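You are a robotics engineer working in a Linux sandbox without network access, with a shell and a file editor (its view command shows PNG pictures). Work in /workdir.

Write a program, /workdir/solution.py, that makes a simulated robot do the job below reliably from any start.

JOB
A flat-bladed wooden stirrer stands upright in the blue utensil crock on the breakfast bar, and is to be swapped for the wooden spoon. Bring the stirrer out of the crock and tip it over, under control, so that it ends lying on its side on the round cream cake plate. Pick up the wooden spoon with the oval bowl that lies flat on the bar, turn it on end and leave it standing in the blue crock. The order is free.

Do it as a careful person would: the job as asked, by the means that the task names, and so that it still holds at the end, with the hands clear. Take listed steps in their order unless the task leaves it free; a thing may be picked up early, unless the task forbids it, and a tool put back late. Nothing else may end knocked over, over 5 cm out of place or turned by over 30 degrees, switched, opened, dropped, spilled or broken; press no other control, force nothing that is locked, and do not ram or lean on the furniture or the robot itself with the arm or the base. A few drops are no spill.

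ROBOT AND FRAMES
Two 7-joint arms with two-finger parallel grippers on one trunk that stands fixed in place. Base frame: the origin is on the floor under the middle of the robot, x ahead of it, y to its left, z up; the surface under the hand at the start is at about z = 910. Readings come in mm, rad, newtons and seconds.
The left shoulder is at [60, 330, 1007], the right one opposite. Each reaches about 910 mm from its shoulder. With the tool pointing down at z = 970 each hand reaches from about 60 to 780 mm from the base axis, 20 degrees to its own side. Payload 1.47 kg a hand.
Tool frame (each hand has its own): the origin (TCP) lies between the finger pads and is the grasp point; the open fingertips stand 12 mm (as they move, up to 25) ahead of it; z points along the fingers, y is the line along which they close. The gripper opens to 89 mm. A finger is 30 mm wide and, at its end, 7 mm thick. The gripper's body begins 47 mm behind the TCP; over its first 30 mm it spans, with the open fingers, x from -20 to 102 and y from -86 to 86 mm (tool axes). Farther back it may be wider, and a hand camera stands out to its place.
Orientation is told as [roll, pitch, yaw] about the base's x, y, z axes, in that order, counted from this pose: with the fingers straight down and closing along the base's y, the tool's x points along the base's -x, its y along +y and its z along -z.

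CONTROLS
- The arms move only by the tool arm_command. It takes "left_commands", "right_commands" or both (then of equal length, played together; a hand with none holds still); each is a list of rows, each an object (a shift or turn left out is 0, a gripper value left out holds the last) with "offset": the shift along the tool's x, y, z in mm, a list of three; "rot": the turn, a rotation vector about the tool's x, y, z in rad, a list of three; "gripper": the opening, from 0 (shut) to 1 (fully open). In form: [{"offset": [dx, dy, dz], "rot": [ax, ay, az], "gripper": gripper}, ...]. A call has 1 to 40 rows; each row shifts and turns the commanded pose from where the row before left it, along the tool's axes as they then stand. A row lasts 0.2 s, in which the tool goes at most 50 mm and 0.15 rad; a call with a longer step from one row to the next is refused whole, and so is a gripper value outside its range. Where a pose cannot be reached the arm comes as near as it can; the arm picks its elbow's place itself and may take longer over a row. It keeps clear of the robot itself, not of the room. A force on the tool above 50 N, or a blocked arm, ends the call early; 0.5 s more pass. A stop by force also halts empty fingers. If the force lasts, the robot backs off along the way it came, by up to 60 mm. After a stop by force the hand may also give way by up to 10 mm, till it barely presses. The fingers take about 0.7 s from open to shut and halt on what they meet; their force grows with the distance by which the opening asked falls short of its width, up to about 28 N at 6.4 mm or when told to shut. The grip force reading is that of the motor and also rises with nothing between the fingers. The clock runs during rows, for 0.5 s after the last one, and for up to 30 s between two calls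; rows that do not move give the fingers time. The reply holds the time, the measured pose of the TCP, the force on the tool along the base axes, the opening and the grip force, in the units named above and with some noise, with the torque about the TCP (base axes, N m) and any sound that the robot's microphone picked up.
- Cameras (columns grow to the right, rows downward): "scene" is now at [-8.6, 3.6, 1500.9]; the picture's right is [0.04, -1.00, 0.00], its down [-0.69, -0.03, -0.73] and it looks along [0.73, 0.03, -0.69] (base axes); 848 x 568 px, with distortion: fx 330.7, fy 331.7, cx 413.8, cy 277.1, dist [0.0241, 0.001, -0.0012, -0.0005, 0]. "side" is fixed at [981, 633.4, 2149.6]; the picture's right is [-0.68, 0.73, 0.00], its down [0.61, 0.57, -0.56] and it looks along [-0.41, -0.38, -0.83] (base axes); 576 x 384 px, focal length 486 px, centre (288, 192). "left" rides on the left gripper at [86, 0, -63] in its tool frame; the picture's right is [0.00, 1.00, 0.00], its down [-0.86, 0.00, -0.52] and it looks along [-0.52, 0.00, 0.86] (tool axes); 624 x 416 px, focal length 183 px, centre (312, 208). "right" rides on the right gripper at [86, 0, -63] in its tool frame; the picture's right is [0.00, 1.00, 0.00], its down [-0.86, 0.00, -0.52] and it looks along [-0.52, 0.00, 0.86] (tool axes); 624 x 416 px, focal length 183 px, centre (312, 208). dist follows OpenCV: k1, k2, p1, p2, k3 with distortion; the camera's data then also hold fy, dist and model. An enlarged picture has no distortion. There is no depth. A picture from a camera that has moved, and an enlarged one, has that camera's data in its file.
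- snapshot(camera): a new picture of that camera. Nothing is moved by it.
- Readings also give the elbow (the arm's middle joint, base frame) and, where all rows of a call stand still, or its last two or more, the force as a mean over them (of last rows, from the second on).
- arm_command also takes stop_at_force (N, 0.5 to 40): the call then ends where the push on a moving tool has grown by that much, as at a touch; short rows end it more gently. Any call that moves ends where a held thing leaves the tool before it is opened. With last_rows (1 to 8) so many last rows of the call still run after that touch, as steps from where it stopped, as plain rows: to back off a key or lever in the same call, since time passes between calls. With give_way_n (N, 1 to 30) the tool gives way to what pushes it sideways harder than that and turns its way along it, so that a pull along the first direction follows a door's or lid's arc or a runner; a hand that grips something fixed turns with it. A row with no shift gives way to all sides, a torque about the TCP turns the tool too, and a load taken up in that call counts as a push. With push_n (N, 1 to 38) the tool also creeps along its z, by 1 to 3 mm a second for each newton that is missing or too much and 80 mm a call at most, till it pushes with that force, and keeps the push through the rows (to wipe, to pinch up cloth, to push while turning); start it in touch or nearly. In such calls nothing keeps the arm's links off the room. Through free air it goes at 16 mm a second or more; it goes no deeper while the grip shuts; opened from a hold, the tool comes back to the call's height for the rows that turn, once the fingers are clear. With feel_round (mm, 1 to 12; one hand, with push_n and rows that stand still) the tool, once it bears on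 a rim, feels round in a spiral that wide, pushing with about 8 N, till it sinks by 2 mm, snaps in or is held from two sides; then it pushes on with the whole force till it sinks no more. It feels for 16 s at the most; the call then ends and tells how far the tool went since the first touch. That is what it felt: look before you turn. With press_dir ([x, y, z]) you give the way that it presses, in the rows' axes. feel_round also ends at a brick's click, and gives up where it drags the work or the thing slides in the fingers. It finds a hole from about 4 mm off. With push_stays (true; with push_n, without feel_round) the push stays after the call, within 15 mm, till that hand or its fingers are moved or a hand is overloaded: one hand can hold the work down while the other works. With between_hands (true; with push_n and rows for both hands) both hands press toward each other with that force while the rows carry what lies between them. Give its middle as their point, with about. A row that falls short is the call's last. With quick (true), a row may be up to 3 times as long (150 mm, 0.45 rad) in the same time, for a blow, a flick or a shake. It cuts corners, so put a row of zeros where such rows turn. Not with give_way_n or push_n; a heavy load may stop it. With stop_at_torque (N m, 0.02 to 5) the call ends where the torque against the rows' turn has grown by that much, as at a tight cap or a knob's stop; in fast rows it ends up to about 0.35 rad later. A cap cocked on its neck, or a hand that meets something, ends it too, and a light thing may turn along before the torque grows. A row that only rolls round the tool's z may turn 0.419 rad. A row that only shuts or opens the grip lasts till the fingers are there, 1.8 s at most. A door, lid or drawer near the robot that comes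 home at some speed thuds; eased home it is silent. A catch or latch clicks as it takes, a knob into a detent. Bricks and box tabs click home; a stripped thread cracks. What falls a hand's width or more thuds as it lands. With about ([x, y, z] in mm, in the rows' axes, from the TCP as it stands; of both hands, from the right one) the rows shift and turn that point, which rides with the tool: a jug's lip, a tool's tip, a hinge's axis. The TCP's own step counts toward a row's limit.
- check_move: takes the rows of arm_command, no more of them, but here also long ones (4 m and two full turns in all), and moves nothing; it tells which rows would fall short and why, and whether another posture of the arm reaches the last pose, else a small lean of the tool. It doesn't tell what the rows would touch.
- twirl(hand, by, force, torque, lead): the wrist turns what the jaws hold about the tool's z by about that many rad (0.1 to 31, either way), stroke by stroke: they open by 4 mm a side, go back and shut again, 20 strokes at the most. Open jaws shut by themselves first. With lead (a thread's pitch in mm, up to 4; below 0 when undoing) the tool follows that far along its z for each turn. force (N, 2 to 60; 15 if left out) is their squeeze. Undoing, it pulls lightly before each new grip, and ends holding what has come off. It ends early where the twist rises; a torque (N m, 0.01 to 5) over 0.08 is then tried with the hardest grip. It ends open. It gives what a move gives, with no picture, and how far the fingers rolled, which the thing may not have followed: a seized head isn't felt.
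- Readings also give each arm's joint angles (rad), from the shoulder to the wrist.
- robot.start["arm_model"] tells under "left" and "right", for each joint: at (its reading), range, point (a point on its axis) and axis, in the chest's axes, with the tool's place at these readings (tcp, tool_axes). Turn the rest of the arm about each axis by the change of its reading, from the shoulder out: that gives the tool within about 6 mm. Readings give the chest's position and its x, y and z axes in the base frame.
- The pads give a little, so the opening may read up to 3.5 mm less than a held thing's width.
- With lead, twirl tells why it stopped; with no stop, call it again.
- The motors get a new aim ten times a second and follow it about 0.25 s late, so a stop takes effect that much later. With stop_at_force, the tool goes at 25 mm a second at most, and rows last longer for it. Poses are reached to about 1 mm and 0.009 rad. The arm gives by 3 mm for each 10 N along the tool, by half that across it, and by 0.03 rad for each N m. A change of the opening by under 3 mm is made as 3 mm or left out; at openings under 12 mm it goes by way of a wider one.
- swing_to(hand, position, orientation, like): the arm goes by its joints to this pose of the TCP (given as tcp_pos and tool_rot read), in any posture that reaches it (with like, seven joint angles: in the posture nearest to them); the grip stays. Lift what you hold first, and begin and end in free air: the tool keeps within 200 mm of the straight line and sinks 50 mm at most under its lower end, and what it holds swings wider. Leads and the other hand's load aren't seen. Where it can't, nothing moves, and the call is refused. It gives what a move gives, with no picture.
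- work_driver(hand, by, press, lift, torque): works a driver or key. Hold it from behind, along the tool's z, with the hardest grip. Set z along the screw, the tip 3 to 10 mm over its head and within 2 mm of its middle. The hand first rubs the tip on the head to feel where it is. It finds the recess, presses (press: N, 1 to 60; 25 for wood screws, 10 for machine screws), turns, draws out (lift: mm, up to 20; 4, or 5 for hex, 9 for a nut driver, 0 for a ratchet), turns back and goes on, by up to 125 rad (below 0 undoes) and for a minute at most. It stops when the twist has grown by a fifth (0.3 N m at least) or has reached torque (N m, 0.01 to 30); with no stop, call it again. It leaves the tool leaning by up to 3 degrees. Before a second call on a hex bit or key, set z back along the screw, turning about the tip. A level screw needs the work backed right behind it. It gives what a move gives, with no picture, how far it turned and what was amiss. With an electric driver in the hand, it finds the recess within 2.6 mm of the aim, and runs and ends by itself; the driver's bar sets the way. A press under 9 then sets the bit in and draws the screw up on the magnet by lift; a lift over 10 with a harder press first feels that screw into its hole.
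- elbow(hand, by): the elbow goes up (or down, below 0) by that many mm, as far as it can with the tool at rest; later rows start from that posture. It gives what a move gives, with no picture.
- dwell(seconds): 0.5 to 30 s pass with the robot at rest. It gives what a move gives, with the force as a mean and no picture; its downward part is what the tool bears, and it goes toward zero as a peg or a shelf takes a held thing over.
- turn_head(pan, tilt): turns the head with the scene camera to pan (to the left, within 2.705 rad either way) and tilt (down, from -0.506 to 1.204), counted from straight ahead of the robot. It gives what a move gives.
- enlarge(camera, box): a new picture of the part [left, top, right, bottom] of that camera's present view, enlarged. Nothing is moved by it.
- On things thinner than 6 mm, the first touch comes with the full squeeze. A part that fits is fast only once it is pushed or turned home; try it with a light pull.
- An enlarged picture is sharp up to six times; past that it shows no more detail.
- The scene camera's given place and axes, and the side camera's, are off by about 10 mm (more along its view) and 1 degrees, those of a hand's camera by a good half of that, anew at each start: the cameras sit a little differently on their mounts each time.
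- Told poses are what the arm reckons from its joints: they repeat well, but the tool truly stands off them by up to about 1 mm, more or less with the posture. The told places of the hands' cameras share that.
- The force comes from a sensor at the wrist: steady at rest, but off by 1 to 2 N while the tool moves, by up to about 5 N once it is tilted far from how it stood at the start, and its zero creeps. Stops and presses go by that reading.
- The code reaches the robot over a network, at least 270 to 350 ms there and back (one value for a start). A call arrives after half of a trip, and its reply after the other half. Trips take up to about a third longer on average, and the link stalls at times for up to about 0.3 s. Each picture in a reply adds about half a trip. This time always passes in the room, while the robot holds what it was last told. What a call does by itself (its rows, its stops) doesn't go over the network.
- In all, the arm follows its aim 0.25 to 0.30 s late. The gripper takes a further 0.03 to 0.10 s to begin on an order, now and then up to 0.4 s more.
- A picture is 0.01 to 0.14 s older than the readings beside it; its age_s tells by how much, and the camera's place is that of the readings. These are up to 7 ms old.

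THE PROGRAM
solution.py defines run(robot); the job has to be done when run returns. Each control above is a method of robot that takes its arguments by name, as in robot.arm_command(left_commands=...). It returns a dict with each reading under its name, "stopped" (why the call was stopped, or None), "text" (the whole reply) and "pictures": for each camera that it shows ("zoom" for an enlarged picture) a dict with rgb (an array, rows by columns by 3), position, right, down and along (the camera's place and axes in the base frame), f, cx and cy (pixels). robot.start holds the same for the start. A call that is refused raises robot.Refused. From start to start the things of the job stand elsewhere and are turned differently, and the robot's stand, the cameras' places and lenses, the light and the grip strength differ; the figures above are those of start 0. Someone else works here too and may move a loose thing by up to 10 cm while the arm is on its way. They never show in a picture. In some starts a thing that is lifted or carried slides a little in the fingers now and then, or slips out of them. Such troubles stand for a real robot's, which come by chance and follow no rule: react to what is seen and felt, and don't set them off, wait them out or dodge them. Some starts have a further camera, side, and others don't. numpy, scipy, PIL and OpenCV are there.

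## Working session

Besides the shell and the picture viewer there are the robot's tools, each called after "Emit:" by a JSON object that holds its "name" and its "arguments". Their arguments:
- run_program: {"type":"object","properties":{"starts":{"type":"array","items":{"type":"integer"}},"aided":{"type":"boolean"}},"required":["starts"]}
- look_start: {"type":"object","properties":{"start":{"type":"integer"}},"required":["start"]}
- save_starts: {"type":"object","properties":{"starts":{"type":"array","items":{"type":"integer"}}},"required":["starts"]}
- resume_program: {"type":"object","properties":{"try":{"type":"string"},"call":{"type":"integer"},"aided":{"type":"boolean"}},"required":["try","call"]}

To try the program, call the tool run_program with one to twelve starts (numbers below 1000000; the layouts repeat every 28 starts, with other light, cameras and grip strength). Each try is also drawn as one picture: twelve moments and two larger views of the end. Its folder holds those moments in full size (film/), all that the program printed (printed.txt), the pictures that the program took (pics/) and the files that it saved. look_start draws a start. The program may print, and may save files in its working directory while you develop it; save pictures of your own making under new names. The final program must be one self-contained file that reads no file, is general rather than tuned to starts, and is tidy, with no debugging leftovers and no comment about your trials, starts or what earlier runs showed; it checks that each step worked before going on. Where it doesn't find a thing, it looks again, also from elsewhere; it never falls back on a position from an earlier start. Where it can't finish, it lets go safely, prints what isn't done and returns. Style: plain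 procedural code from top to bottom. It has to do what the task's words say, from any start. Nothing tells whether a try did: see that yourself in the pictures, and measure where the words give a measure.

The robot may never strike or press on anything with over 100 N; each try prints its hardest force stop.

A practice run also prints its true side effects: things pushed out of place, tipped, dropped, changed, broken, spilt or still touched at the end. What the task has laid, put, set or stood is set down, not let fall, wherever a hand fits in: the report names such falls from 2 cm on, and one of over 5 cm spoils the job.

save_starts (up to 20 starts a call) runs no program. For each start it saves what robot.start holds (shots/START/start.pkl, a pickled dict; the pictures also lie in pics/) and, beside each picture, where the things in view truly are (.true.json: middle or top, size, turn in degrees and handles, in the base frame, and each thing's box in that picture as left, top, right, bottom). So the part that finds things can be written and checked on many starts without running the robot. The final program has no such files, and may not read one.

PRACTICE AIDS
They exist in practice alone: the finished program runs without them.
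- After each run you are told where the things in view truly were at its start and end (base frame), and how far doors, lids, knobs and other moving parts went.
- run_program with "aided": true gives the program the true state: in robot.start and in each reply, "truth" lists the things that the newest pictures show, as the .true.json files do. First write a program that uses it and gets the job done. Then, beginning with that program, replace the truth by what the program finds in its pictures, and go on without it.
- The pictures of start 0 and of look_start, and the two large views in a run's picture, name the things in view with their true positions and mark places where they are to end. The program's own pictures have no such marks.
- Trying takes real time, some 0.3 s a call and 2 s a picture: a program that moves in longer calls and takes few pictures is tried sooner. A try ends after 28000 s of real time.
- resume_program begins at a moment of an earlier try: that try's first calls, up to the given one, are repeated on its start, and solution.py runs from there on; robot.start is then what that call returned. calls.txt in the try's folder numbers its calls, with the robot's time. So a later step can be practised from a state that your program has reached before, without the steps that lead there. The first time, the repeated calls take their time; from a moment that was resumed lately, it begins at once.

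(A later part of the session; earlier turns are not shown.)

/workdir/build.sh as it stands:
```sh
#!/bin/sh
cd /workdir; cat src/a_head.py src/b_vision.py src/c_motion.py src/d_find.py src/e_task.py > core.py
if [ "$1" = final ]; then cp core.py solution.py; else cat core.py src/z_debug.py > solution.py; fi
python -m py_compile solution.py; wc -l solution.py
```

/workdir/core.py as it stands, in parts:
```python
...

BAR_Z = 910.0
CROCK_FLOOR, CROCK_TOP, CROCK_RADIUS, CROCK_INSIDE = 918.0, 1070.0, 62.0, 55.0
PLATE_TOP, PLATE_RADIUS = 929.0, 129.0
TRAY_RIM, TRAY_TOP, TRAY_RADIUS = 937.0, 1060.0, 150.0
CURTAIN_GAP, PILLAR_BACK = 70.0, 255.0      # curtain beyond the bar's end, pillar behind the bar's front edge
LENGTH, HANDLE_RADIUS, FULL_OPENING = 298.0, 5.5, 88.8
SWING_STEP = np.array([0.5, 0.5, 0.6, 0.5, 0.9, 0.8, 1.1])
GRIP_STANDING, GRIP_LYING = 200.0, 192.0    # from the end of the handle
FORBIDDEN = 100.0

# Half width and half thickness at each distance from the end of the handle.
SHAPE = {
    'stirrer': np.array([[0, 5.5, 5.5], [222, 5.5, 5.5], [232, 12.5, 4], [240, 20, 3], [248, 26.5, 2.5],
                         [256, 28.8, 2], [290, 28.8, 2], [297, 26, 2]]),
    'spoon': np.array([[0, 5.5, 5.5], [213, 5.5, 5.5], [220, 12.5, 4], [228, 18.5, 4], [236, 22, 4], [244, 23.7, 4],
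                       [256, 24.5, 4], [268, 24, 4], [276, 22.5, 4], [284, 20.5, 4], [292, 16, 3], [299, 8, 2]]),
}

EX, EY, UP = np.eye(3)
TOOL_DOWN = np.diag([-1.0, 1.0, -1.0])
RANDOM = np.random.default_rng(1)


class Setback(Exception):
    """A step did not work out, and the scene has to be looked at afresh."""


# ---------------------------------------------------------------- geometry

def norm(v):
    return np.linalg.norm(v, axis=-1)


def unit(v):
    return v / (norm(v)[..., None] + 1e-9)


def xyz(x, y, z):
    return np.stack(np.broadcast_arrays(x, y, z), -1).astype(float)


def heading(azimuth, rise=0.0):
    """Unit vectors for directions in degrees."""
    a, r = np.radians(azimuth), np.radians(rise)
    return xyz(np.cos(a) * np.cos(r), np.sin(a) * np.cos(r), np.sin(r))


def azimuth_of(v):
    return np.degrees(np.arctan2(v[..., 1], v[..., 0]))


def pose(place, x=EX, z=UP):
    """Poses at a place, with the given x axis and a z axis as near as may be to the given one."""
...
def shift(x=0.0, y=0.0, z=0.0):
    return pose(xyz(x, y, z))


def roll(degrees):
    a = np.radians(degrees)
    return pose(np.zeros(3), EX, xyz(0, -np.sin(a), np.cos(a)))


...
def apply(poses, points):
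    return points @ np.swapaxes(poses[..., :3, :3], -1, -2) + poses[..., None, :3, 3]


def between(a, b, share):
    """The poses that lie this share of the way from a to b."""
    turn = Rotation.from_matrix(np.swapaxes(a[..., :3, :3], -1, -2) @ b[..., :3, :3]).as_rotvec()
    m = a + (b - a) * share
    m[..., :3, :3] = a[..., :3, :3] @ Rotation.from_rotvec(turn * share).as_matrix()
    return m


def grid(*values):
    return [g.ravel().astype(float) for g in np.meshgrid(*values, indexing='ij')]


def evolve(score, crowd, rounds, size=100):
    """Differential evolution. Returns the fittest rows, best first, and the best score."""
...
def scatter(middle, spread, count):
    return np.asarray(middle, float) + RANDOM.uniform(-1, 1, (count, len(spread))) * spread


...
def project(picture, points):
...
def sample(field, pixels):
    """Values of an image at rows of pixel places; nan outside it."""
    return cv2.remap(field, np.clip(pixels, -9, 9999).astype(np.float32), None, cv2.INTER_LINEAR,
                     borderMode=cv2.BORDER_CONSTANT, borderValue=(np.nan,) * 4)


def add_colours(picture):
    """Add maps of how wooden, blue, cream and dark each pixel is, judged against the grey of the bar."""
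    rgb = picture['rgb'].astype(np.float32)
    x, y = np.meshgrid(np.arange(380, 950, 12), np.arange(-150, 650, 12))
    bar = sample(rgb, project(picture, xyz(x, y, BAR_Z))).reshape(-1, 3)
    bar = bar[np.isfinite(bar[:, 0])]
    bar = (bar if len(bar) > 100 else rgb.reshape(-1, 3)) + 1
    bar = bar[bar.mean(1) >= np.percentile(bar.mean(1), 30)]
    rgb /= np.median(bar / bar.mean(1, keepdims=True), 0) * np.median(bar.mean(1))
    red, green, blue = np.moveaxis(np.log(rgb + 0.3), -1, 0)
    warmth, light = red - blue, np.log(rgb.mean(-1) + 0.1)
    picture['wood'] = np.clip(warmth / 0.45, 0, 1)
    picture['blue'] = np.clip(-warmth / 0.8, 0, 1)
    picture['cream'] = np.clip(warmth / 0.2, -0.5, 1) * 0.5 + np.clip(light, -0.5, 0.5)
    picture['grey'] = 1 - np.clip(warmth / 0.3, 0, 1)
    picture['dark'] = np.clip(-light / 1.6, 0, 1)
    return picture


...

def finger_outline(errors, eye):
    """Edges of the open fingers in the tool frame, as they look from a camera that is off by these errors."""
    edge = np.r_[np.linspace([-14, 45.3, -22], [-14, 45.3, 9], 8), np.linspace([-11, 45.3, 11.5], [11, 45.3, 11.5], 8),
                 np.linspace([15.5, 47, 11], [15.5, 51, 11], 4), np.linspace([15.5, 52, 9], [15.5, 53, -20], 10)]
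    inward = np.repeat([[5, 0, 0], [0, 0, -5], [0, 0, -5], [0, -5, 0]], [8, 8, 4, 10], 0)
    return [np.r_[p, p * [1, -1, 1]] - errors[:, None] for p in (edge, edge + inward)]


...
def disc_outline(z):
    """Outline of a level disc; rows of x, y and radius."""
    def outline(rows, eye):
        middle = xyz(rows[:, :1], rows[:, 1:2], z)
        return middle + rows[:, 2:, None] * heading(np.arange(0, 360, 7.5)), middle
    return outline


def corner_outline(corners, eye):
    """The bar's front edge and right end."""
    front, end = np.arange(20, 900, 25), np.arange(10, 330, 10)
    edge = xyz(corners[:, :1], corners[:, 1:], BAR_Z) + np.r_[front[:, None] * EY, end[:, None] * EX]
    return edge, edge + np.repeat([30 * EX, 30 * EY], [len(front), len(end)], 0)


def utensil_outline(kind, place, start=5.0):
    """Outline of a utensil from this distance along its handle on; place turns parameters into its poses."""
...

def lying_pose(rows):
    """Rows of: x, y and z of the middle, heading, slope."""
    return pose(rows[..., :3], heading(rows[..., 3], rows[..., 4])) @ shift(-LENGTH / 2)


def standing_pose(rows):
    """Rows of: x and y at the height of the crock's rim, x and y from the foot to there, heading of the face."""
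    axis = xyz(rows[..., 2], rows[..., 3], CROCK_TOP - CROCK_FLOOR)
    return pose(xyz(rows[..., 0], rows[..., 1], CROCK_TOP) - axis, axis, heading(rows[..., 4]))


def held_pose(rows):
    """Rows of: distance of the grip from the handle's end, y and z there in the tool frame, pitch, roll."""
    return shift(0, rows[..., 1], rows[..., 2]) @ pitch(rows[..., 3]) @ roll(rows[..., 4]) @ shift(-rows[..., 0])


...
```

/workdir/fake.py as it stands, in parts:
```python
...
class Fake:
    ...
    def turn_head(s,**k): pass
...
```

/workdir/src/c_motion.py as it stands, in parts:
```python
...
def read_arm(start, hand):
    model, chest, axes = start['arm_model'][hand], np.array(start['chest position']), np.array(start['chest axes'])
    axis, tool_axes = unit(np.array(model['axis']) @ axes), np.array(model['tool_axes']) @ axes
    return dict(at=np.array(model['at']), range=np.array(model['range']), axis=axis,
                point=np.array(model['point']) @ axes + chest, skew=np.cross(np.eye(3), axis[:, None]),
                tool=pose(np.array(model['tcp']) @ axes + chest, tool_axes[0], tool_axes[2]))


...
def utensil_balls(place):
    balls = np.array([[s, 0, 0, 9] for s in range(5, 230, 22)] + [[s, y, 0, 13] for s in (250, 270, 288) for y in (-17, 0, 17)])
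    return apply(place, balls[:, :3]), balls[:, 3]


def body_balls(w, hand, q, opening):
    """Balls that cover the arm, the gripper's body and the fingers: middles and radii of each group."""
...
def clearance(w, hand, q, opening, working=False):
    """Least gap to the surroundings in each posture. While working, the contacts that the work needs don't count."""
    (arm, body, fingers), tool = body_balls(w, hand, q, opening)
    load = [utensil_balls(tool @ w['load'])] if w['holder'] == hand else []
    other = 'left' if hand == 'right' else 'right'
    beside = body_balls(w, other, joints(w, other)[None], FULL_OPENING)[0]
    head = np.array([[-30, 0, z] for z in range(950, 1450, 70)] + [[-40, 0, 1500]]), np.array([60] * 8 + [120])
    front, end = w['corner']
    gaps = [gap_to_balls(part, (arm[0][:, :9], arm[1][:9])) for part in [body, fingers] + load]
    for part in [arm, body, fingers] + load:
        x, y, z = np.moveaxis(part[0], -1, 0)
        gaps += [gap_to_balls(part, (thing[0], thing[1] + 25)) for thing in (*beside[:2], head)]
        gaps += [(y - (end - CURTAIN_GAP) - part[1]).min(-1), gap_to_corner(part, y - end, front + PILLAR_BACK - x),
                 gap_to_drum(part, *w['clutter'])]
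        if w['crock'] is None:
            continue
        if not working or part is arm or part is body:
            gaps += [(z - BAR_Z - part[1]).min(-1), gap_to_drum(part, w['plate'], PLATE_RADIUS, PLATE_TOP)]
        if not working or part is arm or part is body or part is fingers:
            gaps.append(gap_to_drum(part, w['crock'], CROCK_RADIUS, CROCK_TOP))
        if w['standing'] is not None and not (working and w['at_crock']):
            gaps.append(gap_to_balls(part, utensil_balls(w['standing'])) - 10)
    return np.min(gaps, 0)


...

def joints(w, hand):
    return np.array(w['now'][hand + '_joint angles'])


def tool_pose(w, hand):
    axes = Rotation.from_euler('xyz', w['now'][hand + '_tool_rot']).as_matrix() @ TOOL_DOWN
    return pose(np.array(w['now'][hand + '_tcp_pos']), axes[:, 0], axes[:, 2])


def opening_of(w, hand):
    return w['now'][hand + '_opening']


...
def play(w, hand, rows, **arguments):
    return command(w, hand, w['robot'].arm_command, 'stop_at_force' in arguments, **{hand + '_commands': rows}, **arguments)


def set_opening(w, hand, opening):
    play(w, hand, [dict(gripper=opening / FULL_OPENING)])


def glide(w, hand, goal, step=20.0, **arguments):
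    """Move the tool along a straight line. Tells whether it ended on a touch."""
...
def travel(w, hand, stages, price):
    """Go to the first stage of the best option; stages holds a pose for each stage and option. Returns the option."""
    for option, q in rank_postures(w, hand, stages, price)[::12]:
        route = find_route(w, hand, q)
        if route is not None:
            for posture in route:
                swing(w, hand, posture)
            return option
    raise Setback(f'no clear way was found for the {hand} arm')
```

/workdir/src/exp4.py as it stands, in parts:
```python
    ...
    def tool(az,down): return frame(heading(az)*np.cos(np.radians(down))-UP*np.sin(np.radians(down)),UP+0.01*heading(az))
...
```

```bash
cd /workdir && cp -r src src_v1 && cp core.py core_v1.py && python - <<'EOF'
import re
def sub(path, old, new):
    s=open(path).read(); assert s.count(old)==1,(path,old,s.count(old)); open(path,'w').write(s.replace(old,new))
A='src/a_head.py'; s=open(A).read()
i,j=s.index('BAR_Z = '),s.index('EX, EY, UP')
s=s[:i]+'''BAR_Z = 910.0
CROCK_FLOOR, CROCK_TOP, CROCK_RADIUS = 918.0, 1070.0, 62.0
PLATE_TOP, PLATE_RADIUS = 929.0, 130.0
TRAY_RIM, TRAY_TOP, TRAY_RADIUS = 937.0, 1060.0, 151.0  # the tray of cruets and grinders
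TRAY_FROM_CORNER = np.array([425.0, 215.0])             # from the bar's front right corner
CURTAIN_GAP, PILLAR_BACK = 70.0, 255.0                  # curtain beyond the bar's end, pillar behind its front edge
LENGTH, HANDLE_RADIUS = 298.0, 5.5
GRIP_STANDING, GRIP_LYING = 200.0, 192.0                # from the end of the handle
FULL_OPENING, PARK_Z = 88.8, 1285.0
SWING_STEP = np.array([0.5, 0.5, 0.6, 0.5, 0.9, 0.8, 1.1])
FORBIDDEN = 100.0

# Half width and half thickness at each distance from the end of the handle.
SHAPE = {
    'stirrer': np.array([[0, 2, 2], [3, 5.5, 5.5], [222, 5.5, 5.5], [232, 12.3, 4], [240, 19.8, 3], [248, 26.3, 2.5],
                         [256, 28.7, 2], [293, 28.5, 2], [295.5, 23, 2], [297, 16, 2], [298, 6, 2]]),
    'spoon': np.array([[0, 2, 2], [3, 5.5, 5.5], [213, 5.5, 5.5], [220, 11.5, 4], [228, 17.5, 4], [236, 21, 4],
                       [244, 23, 4], [256, 23.8, 4], [268, 23.2, 4], [276, 21.5, 4], [284, 19, 4], [292, 14, 3],
                       [296, 9.5, 2], [298, 4, 2]]),
}

'''+s[j:]
s=s.replace('''looked at afresh."""
''','''looked at afresh."""


class NoWay(Setback):
    """An arm has no clear way to where it is wanted."""
''')
open(A,'w').write(s)

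B='src/b_vision.py'; s=open(B).read()
i,j=s.index('    red, green, blue = np.moveaxis'),s.index('def finger_outline')
s=s[:i]+'''    red, green, blue = np.moveaxis(np.log(rgb + 0.2), -1, 0)
    redness, yellowness, warmth = red - green, green - blue, red - blue
    picture['light'] = np.log(rgb.mean(-1) + 0.1)
    picture['wood'] = np.tanh(np.maximum(0, np.minimum(redness, yellowness) - np.maximum(0, yellowness - 0.45)) / 0.2)
    picture['blue'] = np.clip(-warmth / 0.9, 0, 1)
    picture['cream'] = np.clip(warmth / 0.22, -0.5, 1) * 0.5 + np.clip(picture['light'], -0.5, 0.5)
    picture['dark'] = np.clip(-picture['light'] / 1.6, 0, 1)
    return picture


def contrast(picture, maps, edge, core, reach):
    """How much an outline stands out, by its colour and, where it has that colour, by any step in brightness.

    Each edge point comes with a core point inside the shape.
    """
    at = project(picture, edge)
    inward = project(picture, core) - at
    share = reach / (norm(inward)[..., None] + 1e-6)
    inside = sample(maps, at + inward * np.minimum(share, 1))
    step = inside - sample(maps, at - inward * share)
    return np.nan_to_num(step[..., 0] + inside[..., 0] * np.minimum(abs(step[..., 1]), 0.35)).mean(-1)


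def fit(pictures, colour, outline, guesses, blurs=(3.0, 1.5, 0.7), rounds=18):
    """The parameters, within the span of the guesses, whose outline stands out best, and how well it does."""
    low, high = guesses.min(0), guesses.max(0)
    shading = 0.7 if colour == 'wood' else 0.0
    for blur in blurs:
        maps = [cv2.GaussianBlur(np.dstack([p[colour], shading * p['light']]), (0, 0), blur) for p in pictures]

        def score(rows):
            steps = [contrast(p, m, *outline(rows, p['position']), 1 + 1.3 * blur) for p, m in zip(pictures, maps)]
            return np.mean(steps, 0) - ((rows < low) | (rows > high)).any(1)

        guesses, quality = evolve(score, guesses, rounds)
        best = guesses[0]
        guesses = np.r_[guesses, scatter(best, (high - low) / 60, 60)]
    return best, quality


'''+s[j:]
i,j=s.index('def corner_outline'),s.index('def lying_pose')
s=s[:i]+'''def utensil_outline(kind, place, start=0.0):
    """Outline of a utensil from this distance along its handle on; place turns rows of parameters into its poses."""
    shape = SHAPE[kind]
    along = np.r_[0, 0.5, np.arange(5, 215, 12), np.arange(217, 294, 5.5), 295.5, 297, 298]
    along = along[along >= start]
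    size = xyz(0, np.interp(along, shape[:, 0], shape[:, 1]), np.interp(along, shape[:, 0], shape[:, 2]))
    spine, core = along[:, None] * EX, np.clip(along, 12, 275)[:, None] * EX

    def outline(rows, eye):
        poses = place(rows)
        sight = np.einsum('nji,nj->ni', poses[:, :3, :3], eye - poses[:, :3, 3])
        flank = size * unit(size * np.cross(EX, sight)[:, None])
        return apply(poses, np.concatenate([spine + flank, spine - flank], 1)), apply(poses, np.r_[core, core])
    return outline


'''+s[j:]
i,j=s.index('def standing_pose'),s.index('def held_pose')
s=s[:i]+'''def standing_pose(crock, rows):
    """Rows of: heading and radius of the spot where it passes the rim, the foot's offset that way and across, twist."""
    outward, across = heading(rows[..., 0]), heading(rows[..., 0] + 90)
    foot = xyz(*crock, CROCK_FLOOR) + rows[..., 2:3] * outward + rows[..., 3:4] * across
    rim = xyz(*crock, CROCK_TOP) + rows[..., 1:2] * outward
    face = rows[..., 0] + rows[..., 4]
    return pose(foot, rim - foot, heading(face))


'''+s[j:]
s=s.replace('''    face = rows[..., 0] + rows[..., 4]
    return pose(foot, rim - foot, heading(face))''','''    return pose(foot, rim - foot, heading(rows[..., 0] + rows[..., 4]))''')
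open(B,'w').write(s)
sub('src/c_motion.py',"raise Setback(f'no clear way was found","raise NoWay(f'no clear way was found")
EOF
cat > src/d_find.py <<'EOF'
# ---------------------------------------------------------------- finding the things

def look(w, camera, box=None):
    """A picture, or an enlarged part of one, with what is known of the camera's error put right."""
    if box is None:
        picture = dict(w['robot'].snapshot(camera=camera)['pictures'][camera])
    else:
        picture = dict(w['robot'].enlarge(camera=camera, box=box)['pictures']['zoom'])
    picture['position'] = picture['position'] + w['bias'].get(camera, 0)
    if camera in w['mount']:
        picture['position'] += tool_pose(w, camera)[:3, :3] @ w['mount'][camera]
    return add_colours(picture)


def in_tool_frame(picture, tool):
    axes = {name: picture[name] @ tool[:3, :3] for name in ('right', 'down', 'along')}
    return dict(picture, position=(picture['position'] - tool[:3, 3]) @ tool[:3, :3], **axes)


def find_mount(w, hand):
    """How far a hand's camera sits off its told place, from where it sees the open fingers."""
    pictures = [w['first'][hand], in_tool_frame(look(w, hand), tool_pose(w, hand))]
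    error, quality = fit(pictures, 'dark', finger_outline, scatter([0, 0, 0], [22, 18, 22], 3000))
    return error if quality > 0.15 else np.zeros(3)


def find_crock(pictures, near, span):
    place, quality = fit(pictures, 'blue', crock_outline, scatter(near, [span, span], 300 + 4 * span))
    if quality < 0.12:
        raise Setback('the crock was not found')
    return place


def find_plate(pictures, near, span):
    rows = scatter([*near, PLATE_RADIUS], [span, span, 7], 500 + 8 * span)
    row, quality = fit(pictures, 'cream', disc_outline(PLATE_TOP - 1), rows)
    if quality < 0.15:
        raise Setback('the plate was not found')
    return row[:2]


def find_tray(w, pictures):
    """The tray of cruets has to be kept clear of, and it marks the end of the bar."""
    rows = scatter([750, -250, TRAY_RADIUS], [250, 250, 4], 6000)
    row, quality = fit(pictures, 'dark', disc_outline(TRAY_RIM), rows)
    if quality < 0.16:
        raise Setback('the tray of cruets was not found')
    w.update(tray=row[:2], corner=row[:2] - TRAY_FROM_CORNER, clutter=(row[:2], TRAY_RADIUS + 5, TRAY_TOP))


def find_standing(w, pictures):
    """Find the pose of the utensil that stands in the crock, if there is one."""
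    rows = scatter([0, 50, 0, 0, 90], [200, 8, 46, 26, 110], 5000)
    if w['stance'] is not None:
        rows = np.r_[rows, scatter(w['stance'], [8, 2, 6, 6, 12], 300)]
    outline = utensil_outline(w['in_crock'], lambda stances: standing_pose(w['crock'], stances), 155)
    stance, quality = fit(pictures, 'wood', outline, rows, (4.0, 2.0, 1.0), 25)
    w['stance'], w['standing'] = (stance, standing_pose(w['crock'], stance)) if quality > 0.23 else (None, None)


def refit_lying(picture, kind, row, span):
    return fit([picture], 'wood', utensil_outline(kind, lying_pose), scatter(row, span, 2000), (5.0, 2.0, 1.0), 22)


def blot_out(picture, middles, radii):
    """Wipe these balls from a picture's wood map."""
    for middle, radius in zip(middles, radii):
        size = (radius + 10) * picture['f'] / max(100, (middle - picture['position']) @ picture['along'])
        cv2.circle(picture['wood'], np.clip(project(picture, middle), -999, 9999).astype(int).tolist(), int(size), 0, -1)


def search_bar(w, picture):
    """The best guess at a utensil that lies anywhere on the bar, as a row for lying_pose, and its quality."""
    heads = scatter([*(w['corner'] + [350, 620]), BAR_Z + 14], [400, 670, 10], 200000)
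    wood = sample(cv2.GaussianBlur(picture['wood'], (0, 0), 2), project(picture, heads.reshape(400, -1, 3)))
    odds = (np.nan_to_num(wood).ravel() ** 4 + 1e-5) * np.where((heads[:, :2] > w['corner']).all(1), 1, 0.05)
    heads, facing = heads[RANDOM.choice(len(heads), 12000, p=odds / odds.sum())], RANDOM.uniform(-200, 200, 12000)
    rows = np.c_[heads - 110 * heading(facing), facing, 0 * facing]
    return fit([picture], 'wood', utensil_outline('spoon', lying_pose), rows[(rows[:, :2] > w['corner']).all(1)])


def find_lying(w, camera, picture):
    """The utensils that lie in view, by kind, as rows for lying_pose."""
    picture, found = dict(picture, wood=picture['wood'].copy()), []
    kinds = [kind for kind in SHAPE if w['standing'] is None or kind != w['in_crock']]
    blot_out(picture, xyz(*w['tray'], [BAR_Z + 40, BAR_Z + 80]), [95, 95])
    if w['standing'] is not None:
        blot_out(picture, *utensil_balls(w['standing']))
    for _ in range(len(kinds) + 1):
        row, quality = search_bar(w, picture)
        blot_out(picture, *utensil_balls(lying_pose(row)))
        if quality < 0.2:
            continue
        middle, size = project(picture, row[:3]), np.array(picture['rgb'].shape[1::-1])
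        half = 230 * picture['f'] / ((row[:3] - picture['position']) @ picture['along'])
        box = np.r_[np.clip(middle - half, 0, size - 20), np.clip(middle + half, 20, size)]
        close = look(w, camera, box.astype(int).tolist())
        fits = {kind: refit_lying(close, kind, row, [35, 35, 25, 8, 2]) for kind in kinds}
        if max(quality for _, quality in fits.values()) > 0.33:
            found.append(fits)
        if len(found) == len(kinds):
            break
    if len(found) == 2:
        found.sort(key=lambda fits: fits['spoon'][1] - fits['stirrer'][1])
    else:
        kinds = [max(fits, key=lambda kind: fits[kind][1]) for fits in found]
    lying = {}
    for kind, fits in zip(kinds, found):
        row = fits[kind][0]
        sight = row[:3] - picture['position']
        height = PLATE_TOP + 4 if norm(row[:2] - w['plate']) < PLATE_RADIUS else BAR_Z + 6
        lying[kind] = np.r_[row[:3] + sight * (height - row[2]) / sight[2], row[3], 0]
    return lying


def survey(w, camera):
    """With both hands parked, find the crock, the plate and what stands in the crock. Returns what lies about."""
    w['bias'] = {}
    pictures = {name: look(w, name) for name in ('scene', 'left', 'right')}
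    rough = find_crock([pictures['scene']], [600, 50], 500)
    crock = find_crock([pictures['left'], pictures['right']], rough, 80)
    for name, picture in pictures.items():
        place, quality = fit([picture], 'blue', crock_outline, scatter(crock, [80, 80], 600))
        if quality > 0.15:
            w['bias'][name] = np.r_[crock - place, 0]
            picture['position'] = picture['position'] + w['bias'][name]
    plate = find_plate([pictures['right']], find_plate([pictures['scene']], [550, -150], 450), 50)
    if w['tray'] is None:
        find_tray(w, [pictures['scene'], pictures['right']])
    w.update(crock=crock, plate=plate)
    find_standing(w, list(pictures.values()))
    return find_lying(w, camera, pictures[camera])


def measure_load(w, hand, span=(45, 2.5, 0, 25, 40)):
    """See from its head how the utensil sits in the fingers. One view tells its pitch or its depth, but not both."""
    picture = in_tool_frame(look(w, hand), tool_pose(w, hand))
    rows = scatter(w['grip'] * [1, 0, 1, 1, 1], span, 4000)
    rows = np.r_[rows, scatter(w['grip'], np.minimum(span, 3), 200)]
    row, quality = fit([picture], 'wood', utensil_outline(w['kind'], held_pose, 215), rows, (8.0, 3.0, 1.2), 25)
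    if quality > 0.2:
        w['grip'] = row
EOF
cat > src/e_task.py <<'EOF'


# ---------------------------------------------------------------- the steps of the job

def park(w, hand, view):
    """Bring a hand high up to its own side, its camera looking over the bar. Each view is from another place."""
    side = 1 if hand == 'left' else -1
    x, y, facing = [(400, 330, 25), (450, 230, 30), (370, 280, 10)][view % 3]
    goal = pose(xyz(x, side * y + 40, PARK_Z), heading(-side * facing, 40), heading(-side * (facing + 15), -50))
    if abs(goal - tool_pose(w, hand)).max() > 3:
        travel(w, hand, goal[None, None], np.zeros(1))


def line_up(w, hand, options, look_again):
    """Go to the first and second stage of the best option, looking again at each.

    Starts over if the looks show that things are no longer where they were. Returns the option's stages.
    """
    for _ in range(5):
        stages, price = options()
        option = travel(w, hand, stages, price)
        planned = stages[:, option]
        for stage in (0, 1):
            look_again()
            fresh = options()[0][:, option]
            if norm((fresh - planned)[1:, :3, 3]).max() > 22:
                break
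            planned = fresh
            if stage == 1:
                return planned
            w['exit'] = (hand, planned[0])
            if glide(w, hand, planned[1], stop_at_force=7):
                raise Setback(f'the {hand} hand met something on its way in')
        back_off(w)
    raise Setback('things kept moving')


def back_off(w):
    """Leave the work the way the hand came; an empty hand opens and draws straight back."""
    if w['exit'] is not None:
        (hand, goal), w['exit'] = w['exit'], None
        if w['holder'] != hand:
            set_opening(w, hand, max(opening_of(w, hand), 40))
            goal = tool_pose(w, hand) @ shift(z=-80)
        glide(w, hand, goal)


def close_on(w, hand, kind, grip):
    set_opening(w, hand, 20)
    play(w, hand, [dict(gripper=0), dict(gripper=0)])
    if not 6 < opening_of(w, hand) < 18:
        raise Setback(f'the fingers missed the handle of the {kind}')
    w.update(holder=hand, kind=kind, grip=grip)
    w['set_down'].discard(kind)
    if 'spoon' not in w['set_down']:
        w['in_crock'] = kind


def lift(w, hand, goal):
    w['exit'] = (hand, goal)
    glide(w, hand, goal, step=11)
    w['exit'] = None


def let_go(w, hand):
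    """Open the fingers little by little, so that the utensil settles, and draw back."""
    w['holder'] = None
    for opening in (15, 20, 27, 38):
        set_opening(w, hand, opening)
    glide(w, hand, tool_pose(w, hand) @ shift(z=-85), step=10)
    w['exit'] = None


def over_crock(w, facing, lean):
    """Poses of a utensil with its foot just over the crock, leaning back towards the hand."""
    return pose(xyz(*w['crock'], CROCK_TOP + 40), heading(facing + 180, 90 - lean), heading(facing))


def take_standing(w, hand):
    """Grip the handle of what stands in the crock, just under its head and from the side, and lift it out."""
    kind, shoulder = w['in_crock'], w['arm'][hand]['point'][1, :2]
    facing, tilt, lean = grid(azimuth_of(w['crock'] - shoulder) + np.arange(-110, 111, 10), [0, 8, 16], [0, 22])
    along = (GRIP_STANDING if kind == 'stirrer' else GRIP_LYING) + 50 * (1 - w['standing'][2, 0])
    from_utensil = np.linalg.inv(held_pose(np.stack(np.broadcast_arrays(along, 0, 12, tilt, 0), -1)))

    def options():
        grasp = pose(w['standing'][:3, 3], w['standing'][:3, 0], heading(facing)) @ from_utensil
        twist = (azimuth_of(w['standing'][:3, 2]) - facing + 90) % 180 - 90
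        camera_gap = heading(tilt) @ [62, -115, 0] - 29 * abs(np.sin(np.radians(twist)))
        price = 0.9 * (twist / 45) ** 2 + tilt / 60 + lean / 60 + np.maximum(0, 18 - camera_gap) / 4
        lifted = over_crock(w, facing, lean) @ from_utensil
        return np.array([grasp @ shift(z=-135), grasp @ shift(z=-50), grasp, lifted]), price

    def look_again():
        pictures = [look(w, camera) for camera in (hand, 'scene', other_than(hand))]
        w['crock'] = find_crock(pictures, w['crock'], 120)
        standing = w['standing']
        find_standing(w, pictures[:1] + pictures)
        if w['standing'] is None:
            w['standing'] = standing
            raise Setback(f'the {kind} was not seen in the crock')

    w['at_crock'] = True
    set_opening(w, hand, 60)
    stages = line_up(w, hand, options, look_again)
    if glide(w, hand, stages[2], stop_at_force=5):
        raise Setback('the hand met something at the crock')
    held = np.linalg.inv(tool_pose(w, hand)) @ w['standing']
    twist = (azimuth_of(held[1:3, 1]) + 90) % 180 - 90
    close_on(w, hand, kind, np.array([along, 0, 12, -np.degrees(np.arcsin(held[2, 0])), twist]))
    measure_load(w, hand, (12, 2.5, 12, 0, 40))
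    w['standing'] = None
    lift(w, hand, stages[3])


def take_lying(w, hand, kind, row):
    """Grip a lying utensil's handle from above, with the camera on the side of its head, and lift it."""
    along, tilt, lean = grid(GRIP_LYING - np.array([0, 15, 80]), [-10, -5, 0, 5, 10], [-16, -8, 0, 8, 16])
    from_utensil = roll(180) @ np.linalg.inv(held_pose(np.stack(np.broadcast_arrays(along, 0, 19, tilt, lean), -1)))
    row = row.copy()

    def options():
        grasp = lying_pose(row) @ from_utensil
        price = (tilt / 6) ** 2 + (lean / 10) ** 2 + np.sqrt(GRIP_LYING - along) / 2
        return np.array([grasp @ shift(z=-120), grasp @ shift(z=-40), grasp, shift(z=70) @ grasp]), price

    def look_again():
        picture = look(w, hand)
        fits = [refit_lying(picture, kind, row, span) for span in ([25, 25, 8, 6, 3], [120, 120, 25, 45, 12])]
        row[:], quality = fits[int(fits[1][1] > fits[0][1] + 0.03)]
        if quality < 0.3:
            raise Setback(f'the {kind} was not seen under the hand')

    w['at_crock'] = False
    set_opening(w, hand, 44)
    stages = line_up(w, hand, options, look_again)
    on_bar = row[2] < BAR_Z + 14 and norm(stages[2, :2, 3] - w['plate']) > PLATE_RADIUS + 20
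    if glide(w, hand, stages[2] @ shift(z=-10), stop_at_force=5):
        raise Setback(f'the hand met something over the {kind}')
    if glide(w, hand, stages[2] @ shift(z=14 if on_bar else 7), step=1.5, stop_at_force=4):
        glide(w, hand, shift(z=2.2) @ tool_pose(w, hand))
    if on_bar:
        row[2], row[4] = BAR_Z + HANDLE_RADIUS, 0
    held = np.linalg.inv(tool_pose(w, hand)) @ lying_pose(row) @ roll(180)
    along = -held[0, 3] / held[0, 0]
    depth = min(held[2, 3] + along * held[2, 0], 22)
    close_on(w, hand, kind, np.array([along, 0, depth, -np.degrees(np.arcsin(held[2, 0])), azimuth_of(held[1:3, 1])]))
    lift(w, hand, stages[3])


def lay_down(w, hand, on_plate):
    """Tip the utensil in the hand over and lay it level across the plate, or else on a free part of the bar."""
    spots = ([0], [0]) if on_plate else (w['corner'][0] + [170, 290], np.arange(-150, 500, 100))
    x, y, facing, slope = grid(*spots, np.arange(0, 360, 10), [0, -4, 4])

    def options():
        middle = xyz(*w['plate'], PLATE_TOP) if on_plate else xyz(x, y, BAR_Z)
        room = np.minimum(norm(middle[..., :2] - w['crock']) - 220, norm(middle[..., :2] - w['plate']) - 290)
        price = abs(slope) / 2 + (0 if on_plate else 10.0 * (room < 0) + abs(y) / 200)
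        twist = w['grip'][4] - np.clip(w['grip'][4], -22, 22)
        rise = slope + np.degrees((28 * abs(np.sin(np.radians(twist))) - 3) / 260)
        middle = middle + (HANDLE_RADIUS + 130 * np.radians(abs(rise[:, None]))) * UP
        laid = pose(middle, heading(facing, rise), -UP) @ roll(twist) @ shift(-LENGTH / 2)
        laid = laid @ np.linalg.inv(held_pose(w['grip']))
        return np.array([shift(z=120) @ laid, shift(z=35) @ laid, laid, laid @ shift(z=-85)]), price

    def look_again():
        measure_load(w, hand)
        if on_plate:
            w['plate'] = find_plate([look(w, hand)], w['plate'], 120)

    w['at_crock'] = False
    measure_load(w, hand)
    stages = line_up(w, hand, options, look_again)
    if not glide(w, hand, shift(z=12) @ stages[2], stop_at_force=2.5):
        glide(w, hand, shift(z=-12) @ stages[2], step=1.2, stop_at_force=2.5)
    if tool_pose(w, hand)[2, 3] > stages[2, 2, 3] + 22:
        raise Setback(f'the {w["kind"]} met something on its way down')
    if on_plate:
        w['set_down'].add(w['kind'])
    let_go(w, hand)


def stand_in_crock(w, hand):
    """Turn the spoon on end and lower it until it stands on the crock's floor, leaning towards the hand and the rim."""
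    shoulder = w['arm'][hand]['point'][1, :2]
    facing, way, lean = grid(azimuth_of(w['crock'] - shoulder) + np.arange(-110, 111, 10), [0, -20, 20], [0, 22])
    stances = np.stack(np.broadcast_arrays(facing + 180 + way, 44, 20, 0, 180 - way), -1)

    def options():
        from_utensil = np.linalg.inv(held_pose(w['grip'] * [1, 1, 1, 1, 0]))
        seated, over = standing_pose(w['crock'], stances) @ from_utensil, over_crock(w, facing, lean) @ from_utensil
        poised = shift(z=20) @ seated
        price = lean / 60 + abs(way) / 20
        return np.array([over, between(over, poised, 0.09), poised, seated, seated @ shift(z=-85)]), price

    def look_again():
        measure_load(w, hand)
        w['crock'] = find_crock([look(w, camera) for camera in w['bias']], w['crock'], 120)

    w['at_crock'] = True
    measure_load(w, hand)
    stages = line_up(w, hand, options, look_again)
    if not glide(w, hand, stages[2], stop_at_force=6):
        glide(w, hand, shift(z=-25) @ stages[3], step=1.2, stop_at_force=3.5)
    if tool_pose(w, hand)[2, 3] > stages[3, 2, 3] + 30:
        raise Setback('the spoon met something on its way into the crock')
    aimed_at, w['crock'] = w['crock'], find_crock([look(w, camera) for camera in w['bias']], w['crock'], 120)
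    if norm(w['crock'] - aimed_at) > 25:
        raise Setback('the crock is no longer round the spoon')
    w['set_down'].add('spoon')
    w['standing'] = stages[3] @ held_pose(w['grip'])
    let_go(w, hand)


def take(w, kind, lying):
    """Pick a utensil up from wherever it is, with the hand that suits best or else with the other one."""
    place = lying[kind] if kind in lying else w['crock']
    hand = 'left' if kind == 'spoon' and place[1] > -50 else 'right'
    for hand in (hand, other_than(hand)):
        try:
            return take_lying(w, hand, kind, place) if kind in lying else take_standing(w, hand)
        except NoWay as trouble:
            print('Setback:', trouble)
            back_off(w)
            park(w, hand, 0)
    raise Setback(f'neither hand gets at the {kind}')


def put(w):
    """Bring the utensil in the hand to its place; if there is no way there, lay it down for a new grip."""
    try:
        if w['kind'] == 'stirrer':
            lay_down(w, w['holder'], on_plate=True)
        else:
            stand_in_crock(w, w['holder'])
    except NoWay as trouble:
        print('Setback:', trouble)
        back_off(w)
        lay_down(w, w['holder'], on_plate=False)


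def look_round(w, view):
    """Park both hands and see what is left to do. Returns the utensils that lie about."""
    for hand in sorted(w['arm'], key=lambda name: tool_pose(w, name)[2, 3]):
        park(w, hand, view)
        if opening_of(w, hand) < FULL_OPENING - 3:
            set_opening(w, hand, FULL_OPENING)
        if hand not in w['mount']:
            w['mount'][hand] = find_mount(w, hand)
    w['robot'].turn_head(pan=[0.0, 0.25, -0.25][view % 3], tilt=0.8)
    lying = survey(w, ['scene', 'left', 'scene', 'right'][view % 4])
    w['undone'] = []
    if not ('stirrer' in w['set_down'] and 'stirrer' in lying and norm(lying['stirrer'][:2] - w['plate']) < 55):
        w['undone'].append('stirrer')
    if not (w['in_crock'] == 'spoon' and w['standing'] is not None):
        w['undone'].append('spoon')
    return lying


def next_step(w, view):
    """Look at how things stand and do what is due next. Returns True once nothing is left to do."""
    if w['holder'] is None:
        lying = look_round(w, view)
        in_view = list(lying) + [w['in_crock']] * (w['standing'] is not None)
        if w['undone']:
            kind = w['undone'][0]
            if kind not in in_view and view > 4 and w['standing'] is None:
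                kind = w['undone'][-1]
            if kind not in in_view:
                raise Setback(f'the {kind} was not found')
        elif w['may_redo'] and ('spoon' not in w['set_down'] or w['standing'][2, 0] < np.cos(np.radians(24))):
            kind, w['may_redo'] = 'spoon', False
        else:
            return True
        take(w, kind, lying)
        w['undone'] = w['undone'] or [kind]
    put(w)
    return False


def give_up(w):
    """Lay down what is still in a hand, get the hands clear and tell what is not done."""
    for _ in range(3):
        try:
            back_off(w)
            if w['holder'] is not None:
                lay_down(w, w['holder'], on_plate=False)
            for hand in w['arm']:
                park(w, hand, 0)
            break
        except Setback as trouble:
            print('Setback:', trouble)
    aims = dict(stirrer='lie on the plate', spoon='stand in the crock')
    for kind in w['undone']:
        print(f'Not done: the {kind} was not seen to {aims[kind]}.')


def run(robot):
    start = robot.start
    w = dict(robot=robot, now=dict(start), arm={hand: read_arm(start, hand) for hand in ('left', 'right')},
             first={}, mount={}, bias={}, holder=None, kind=None, exit=None, at_crock=False,
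             crock=None, tray=None, standing=None, stance=None, in_crock='stirrer',
             set_down=set(), undone=['stirrer', 'spoon'], may_redo=True)
    # Until the bar has been seen, the arms keep above everything that may stand on it.
    w.update(corner=np.array([270.0, -430.0]), clutter=(np.array([1250.0, 0.0]), 1000.0, PARK_Z - 60))
    for hand in w['arm']:
        w['first'][hand] = in_tool_frame(add_colours(dict(start['pictures'][hand])), tool_pose(w, hand))
    setbacks = 0
    for _ in range(16):
        try:
            back_off(w)
            for hand in w['arm']:
                if hand not in w['mount']:
                    glide(w, hand, shift(z=max(0.0, PARK_Z - tool_pose(w, hand)[2, 3])) @ tool_pose(w, hand))
            if next_step(w, setbacks):
                print('Done: the stirrer lies on the plate and the spoon stands in the crock.')
                return
        except Setback as trouble:
            print('Setback:', trouble)
            setbacks += 1
    give_up(w)
EOF
python - <<'EOF'
def sub(path, old, new):
    s=open(path).read(); assert s.count(old)==1,(path,old,s.count(old)); open(path,'w').write(s.replace(old,new))
M='/workdir/src/c_motion.py'
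sub(M,"utensil_balls(tool @ w['load'])","utensil_balls(tool @ held_pose(w['grip']))")
sub(M,"""    other = 'left' if hand == 'right' else 'right'
    beside = body_balls(w, other, joints(w, other)[None], FULL_OPENING)[0]
""","""    beside = body_balls(w, other_than(hand), joints(w, other_than(hand))[None], FULL_OPENING)[0]
""")
sub(M,"def joints(w, hand):","""def other_than(hand):
    return 'left' if hand == 'right' else 'right'


def joints(w, hand):""")
EOF
tail -c 200 src/c_motion.py | cat -A | tail -4; ./build.sh
```

```text
                swing(w, hand, posture)$
            return option$
    raise NoWay(f'no clear way was found for the {hand} arm')$
$
1011 solution.py
```

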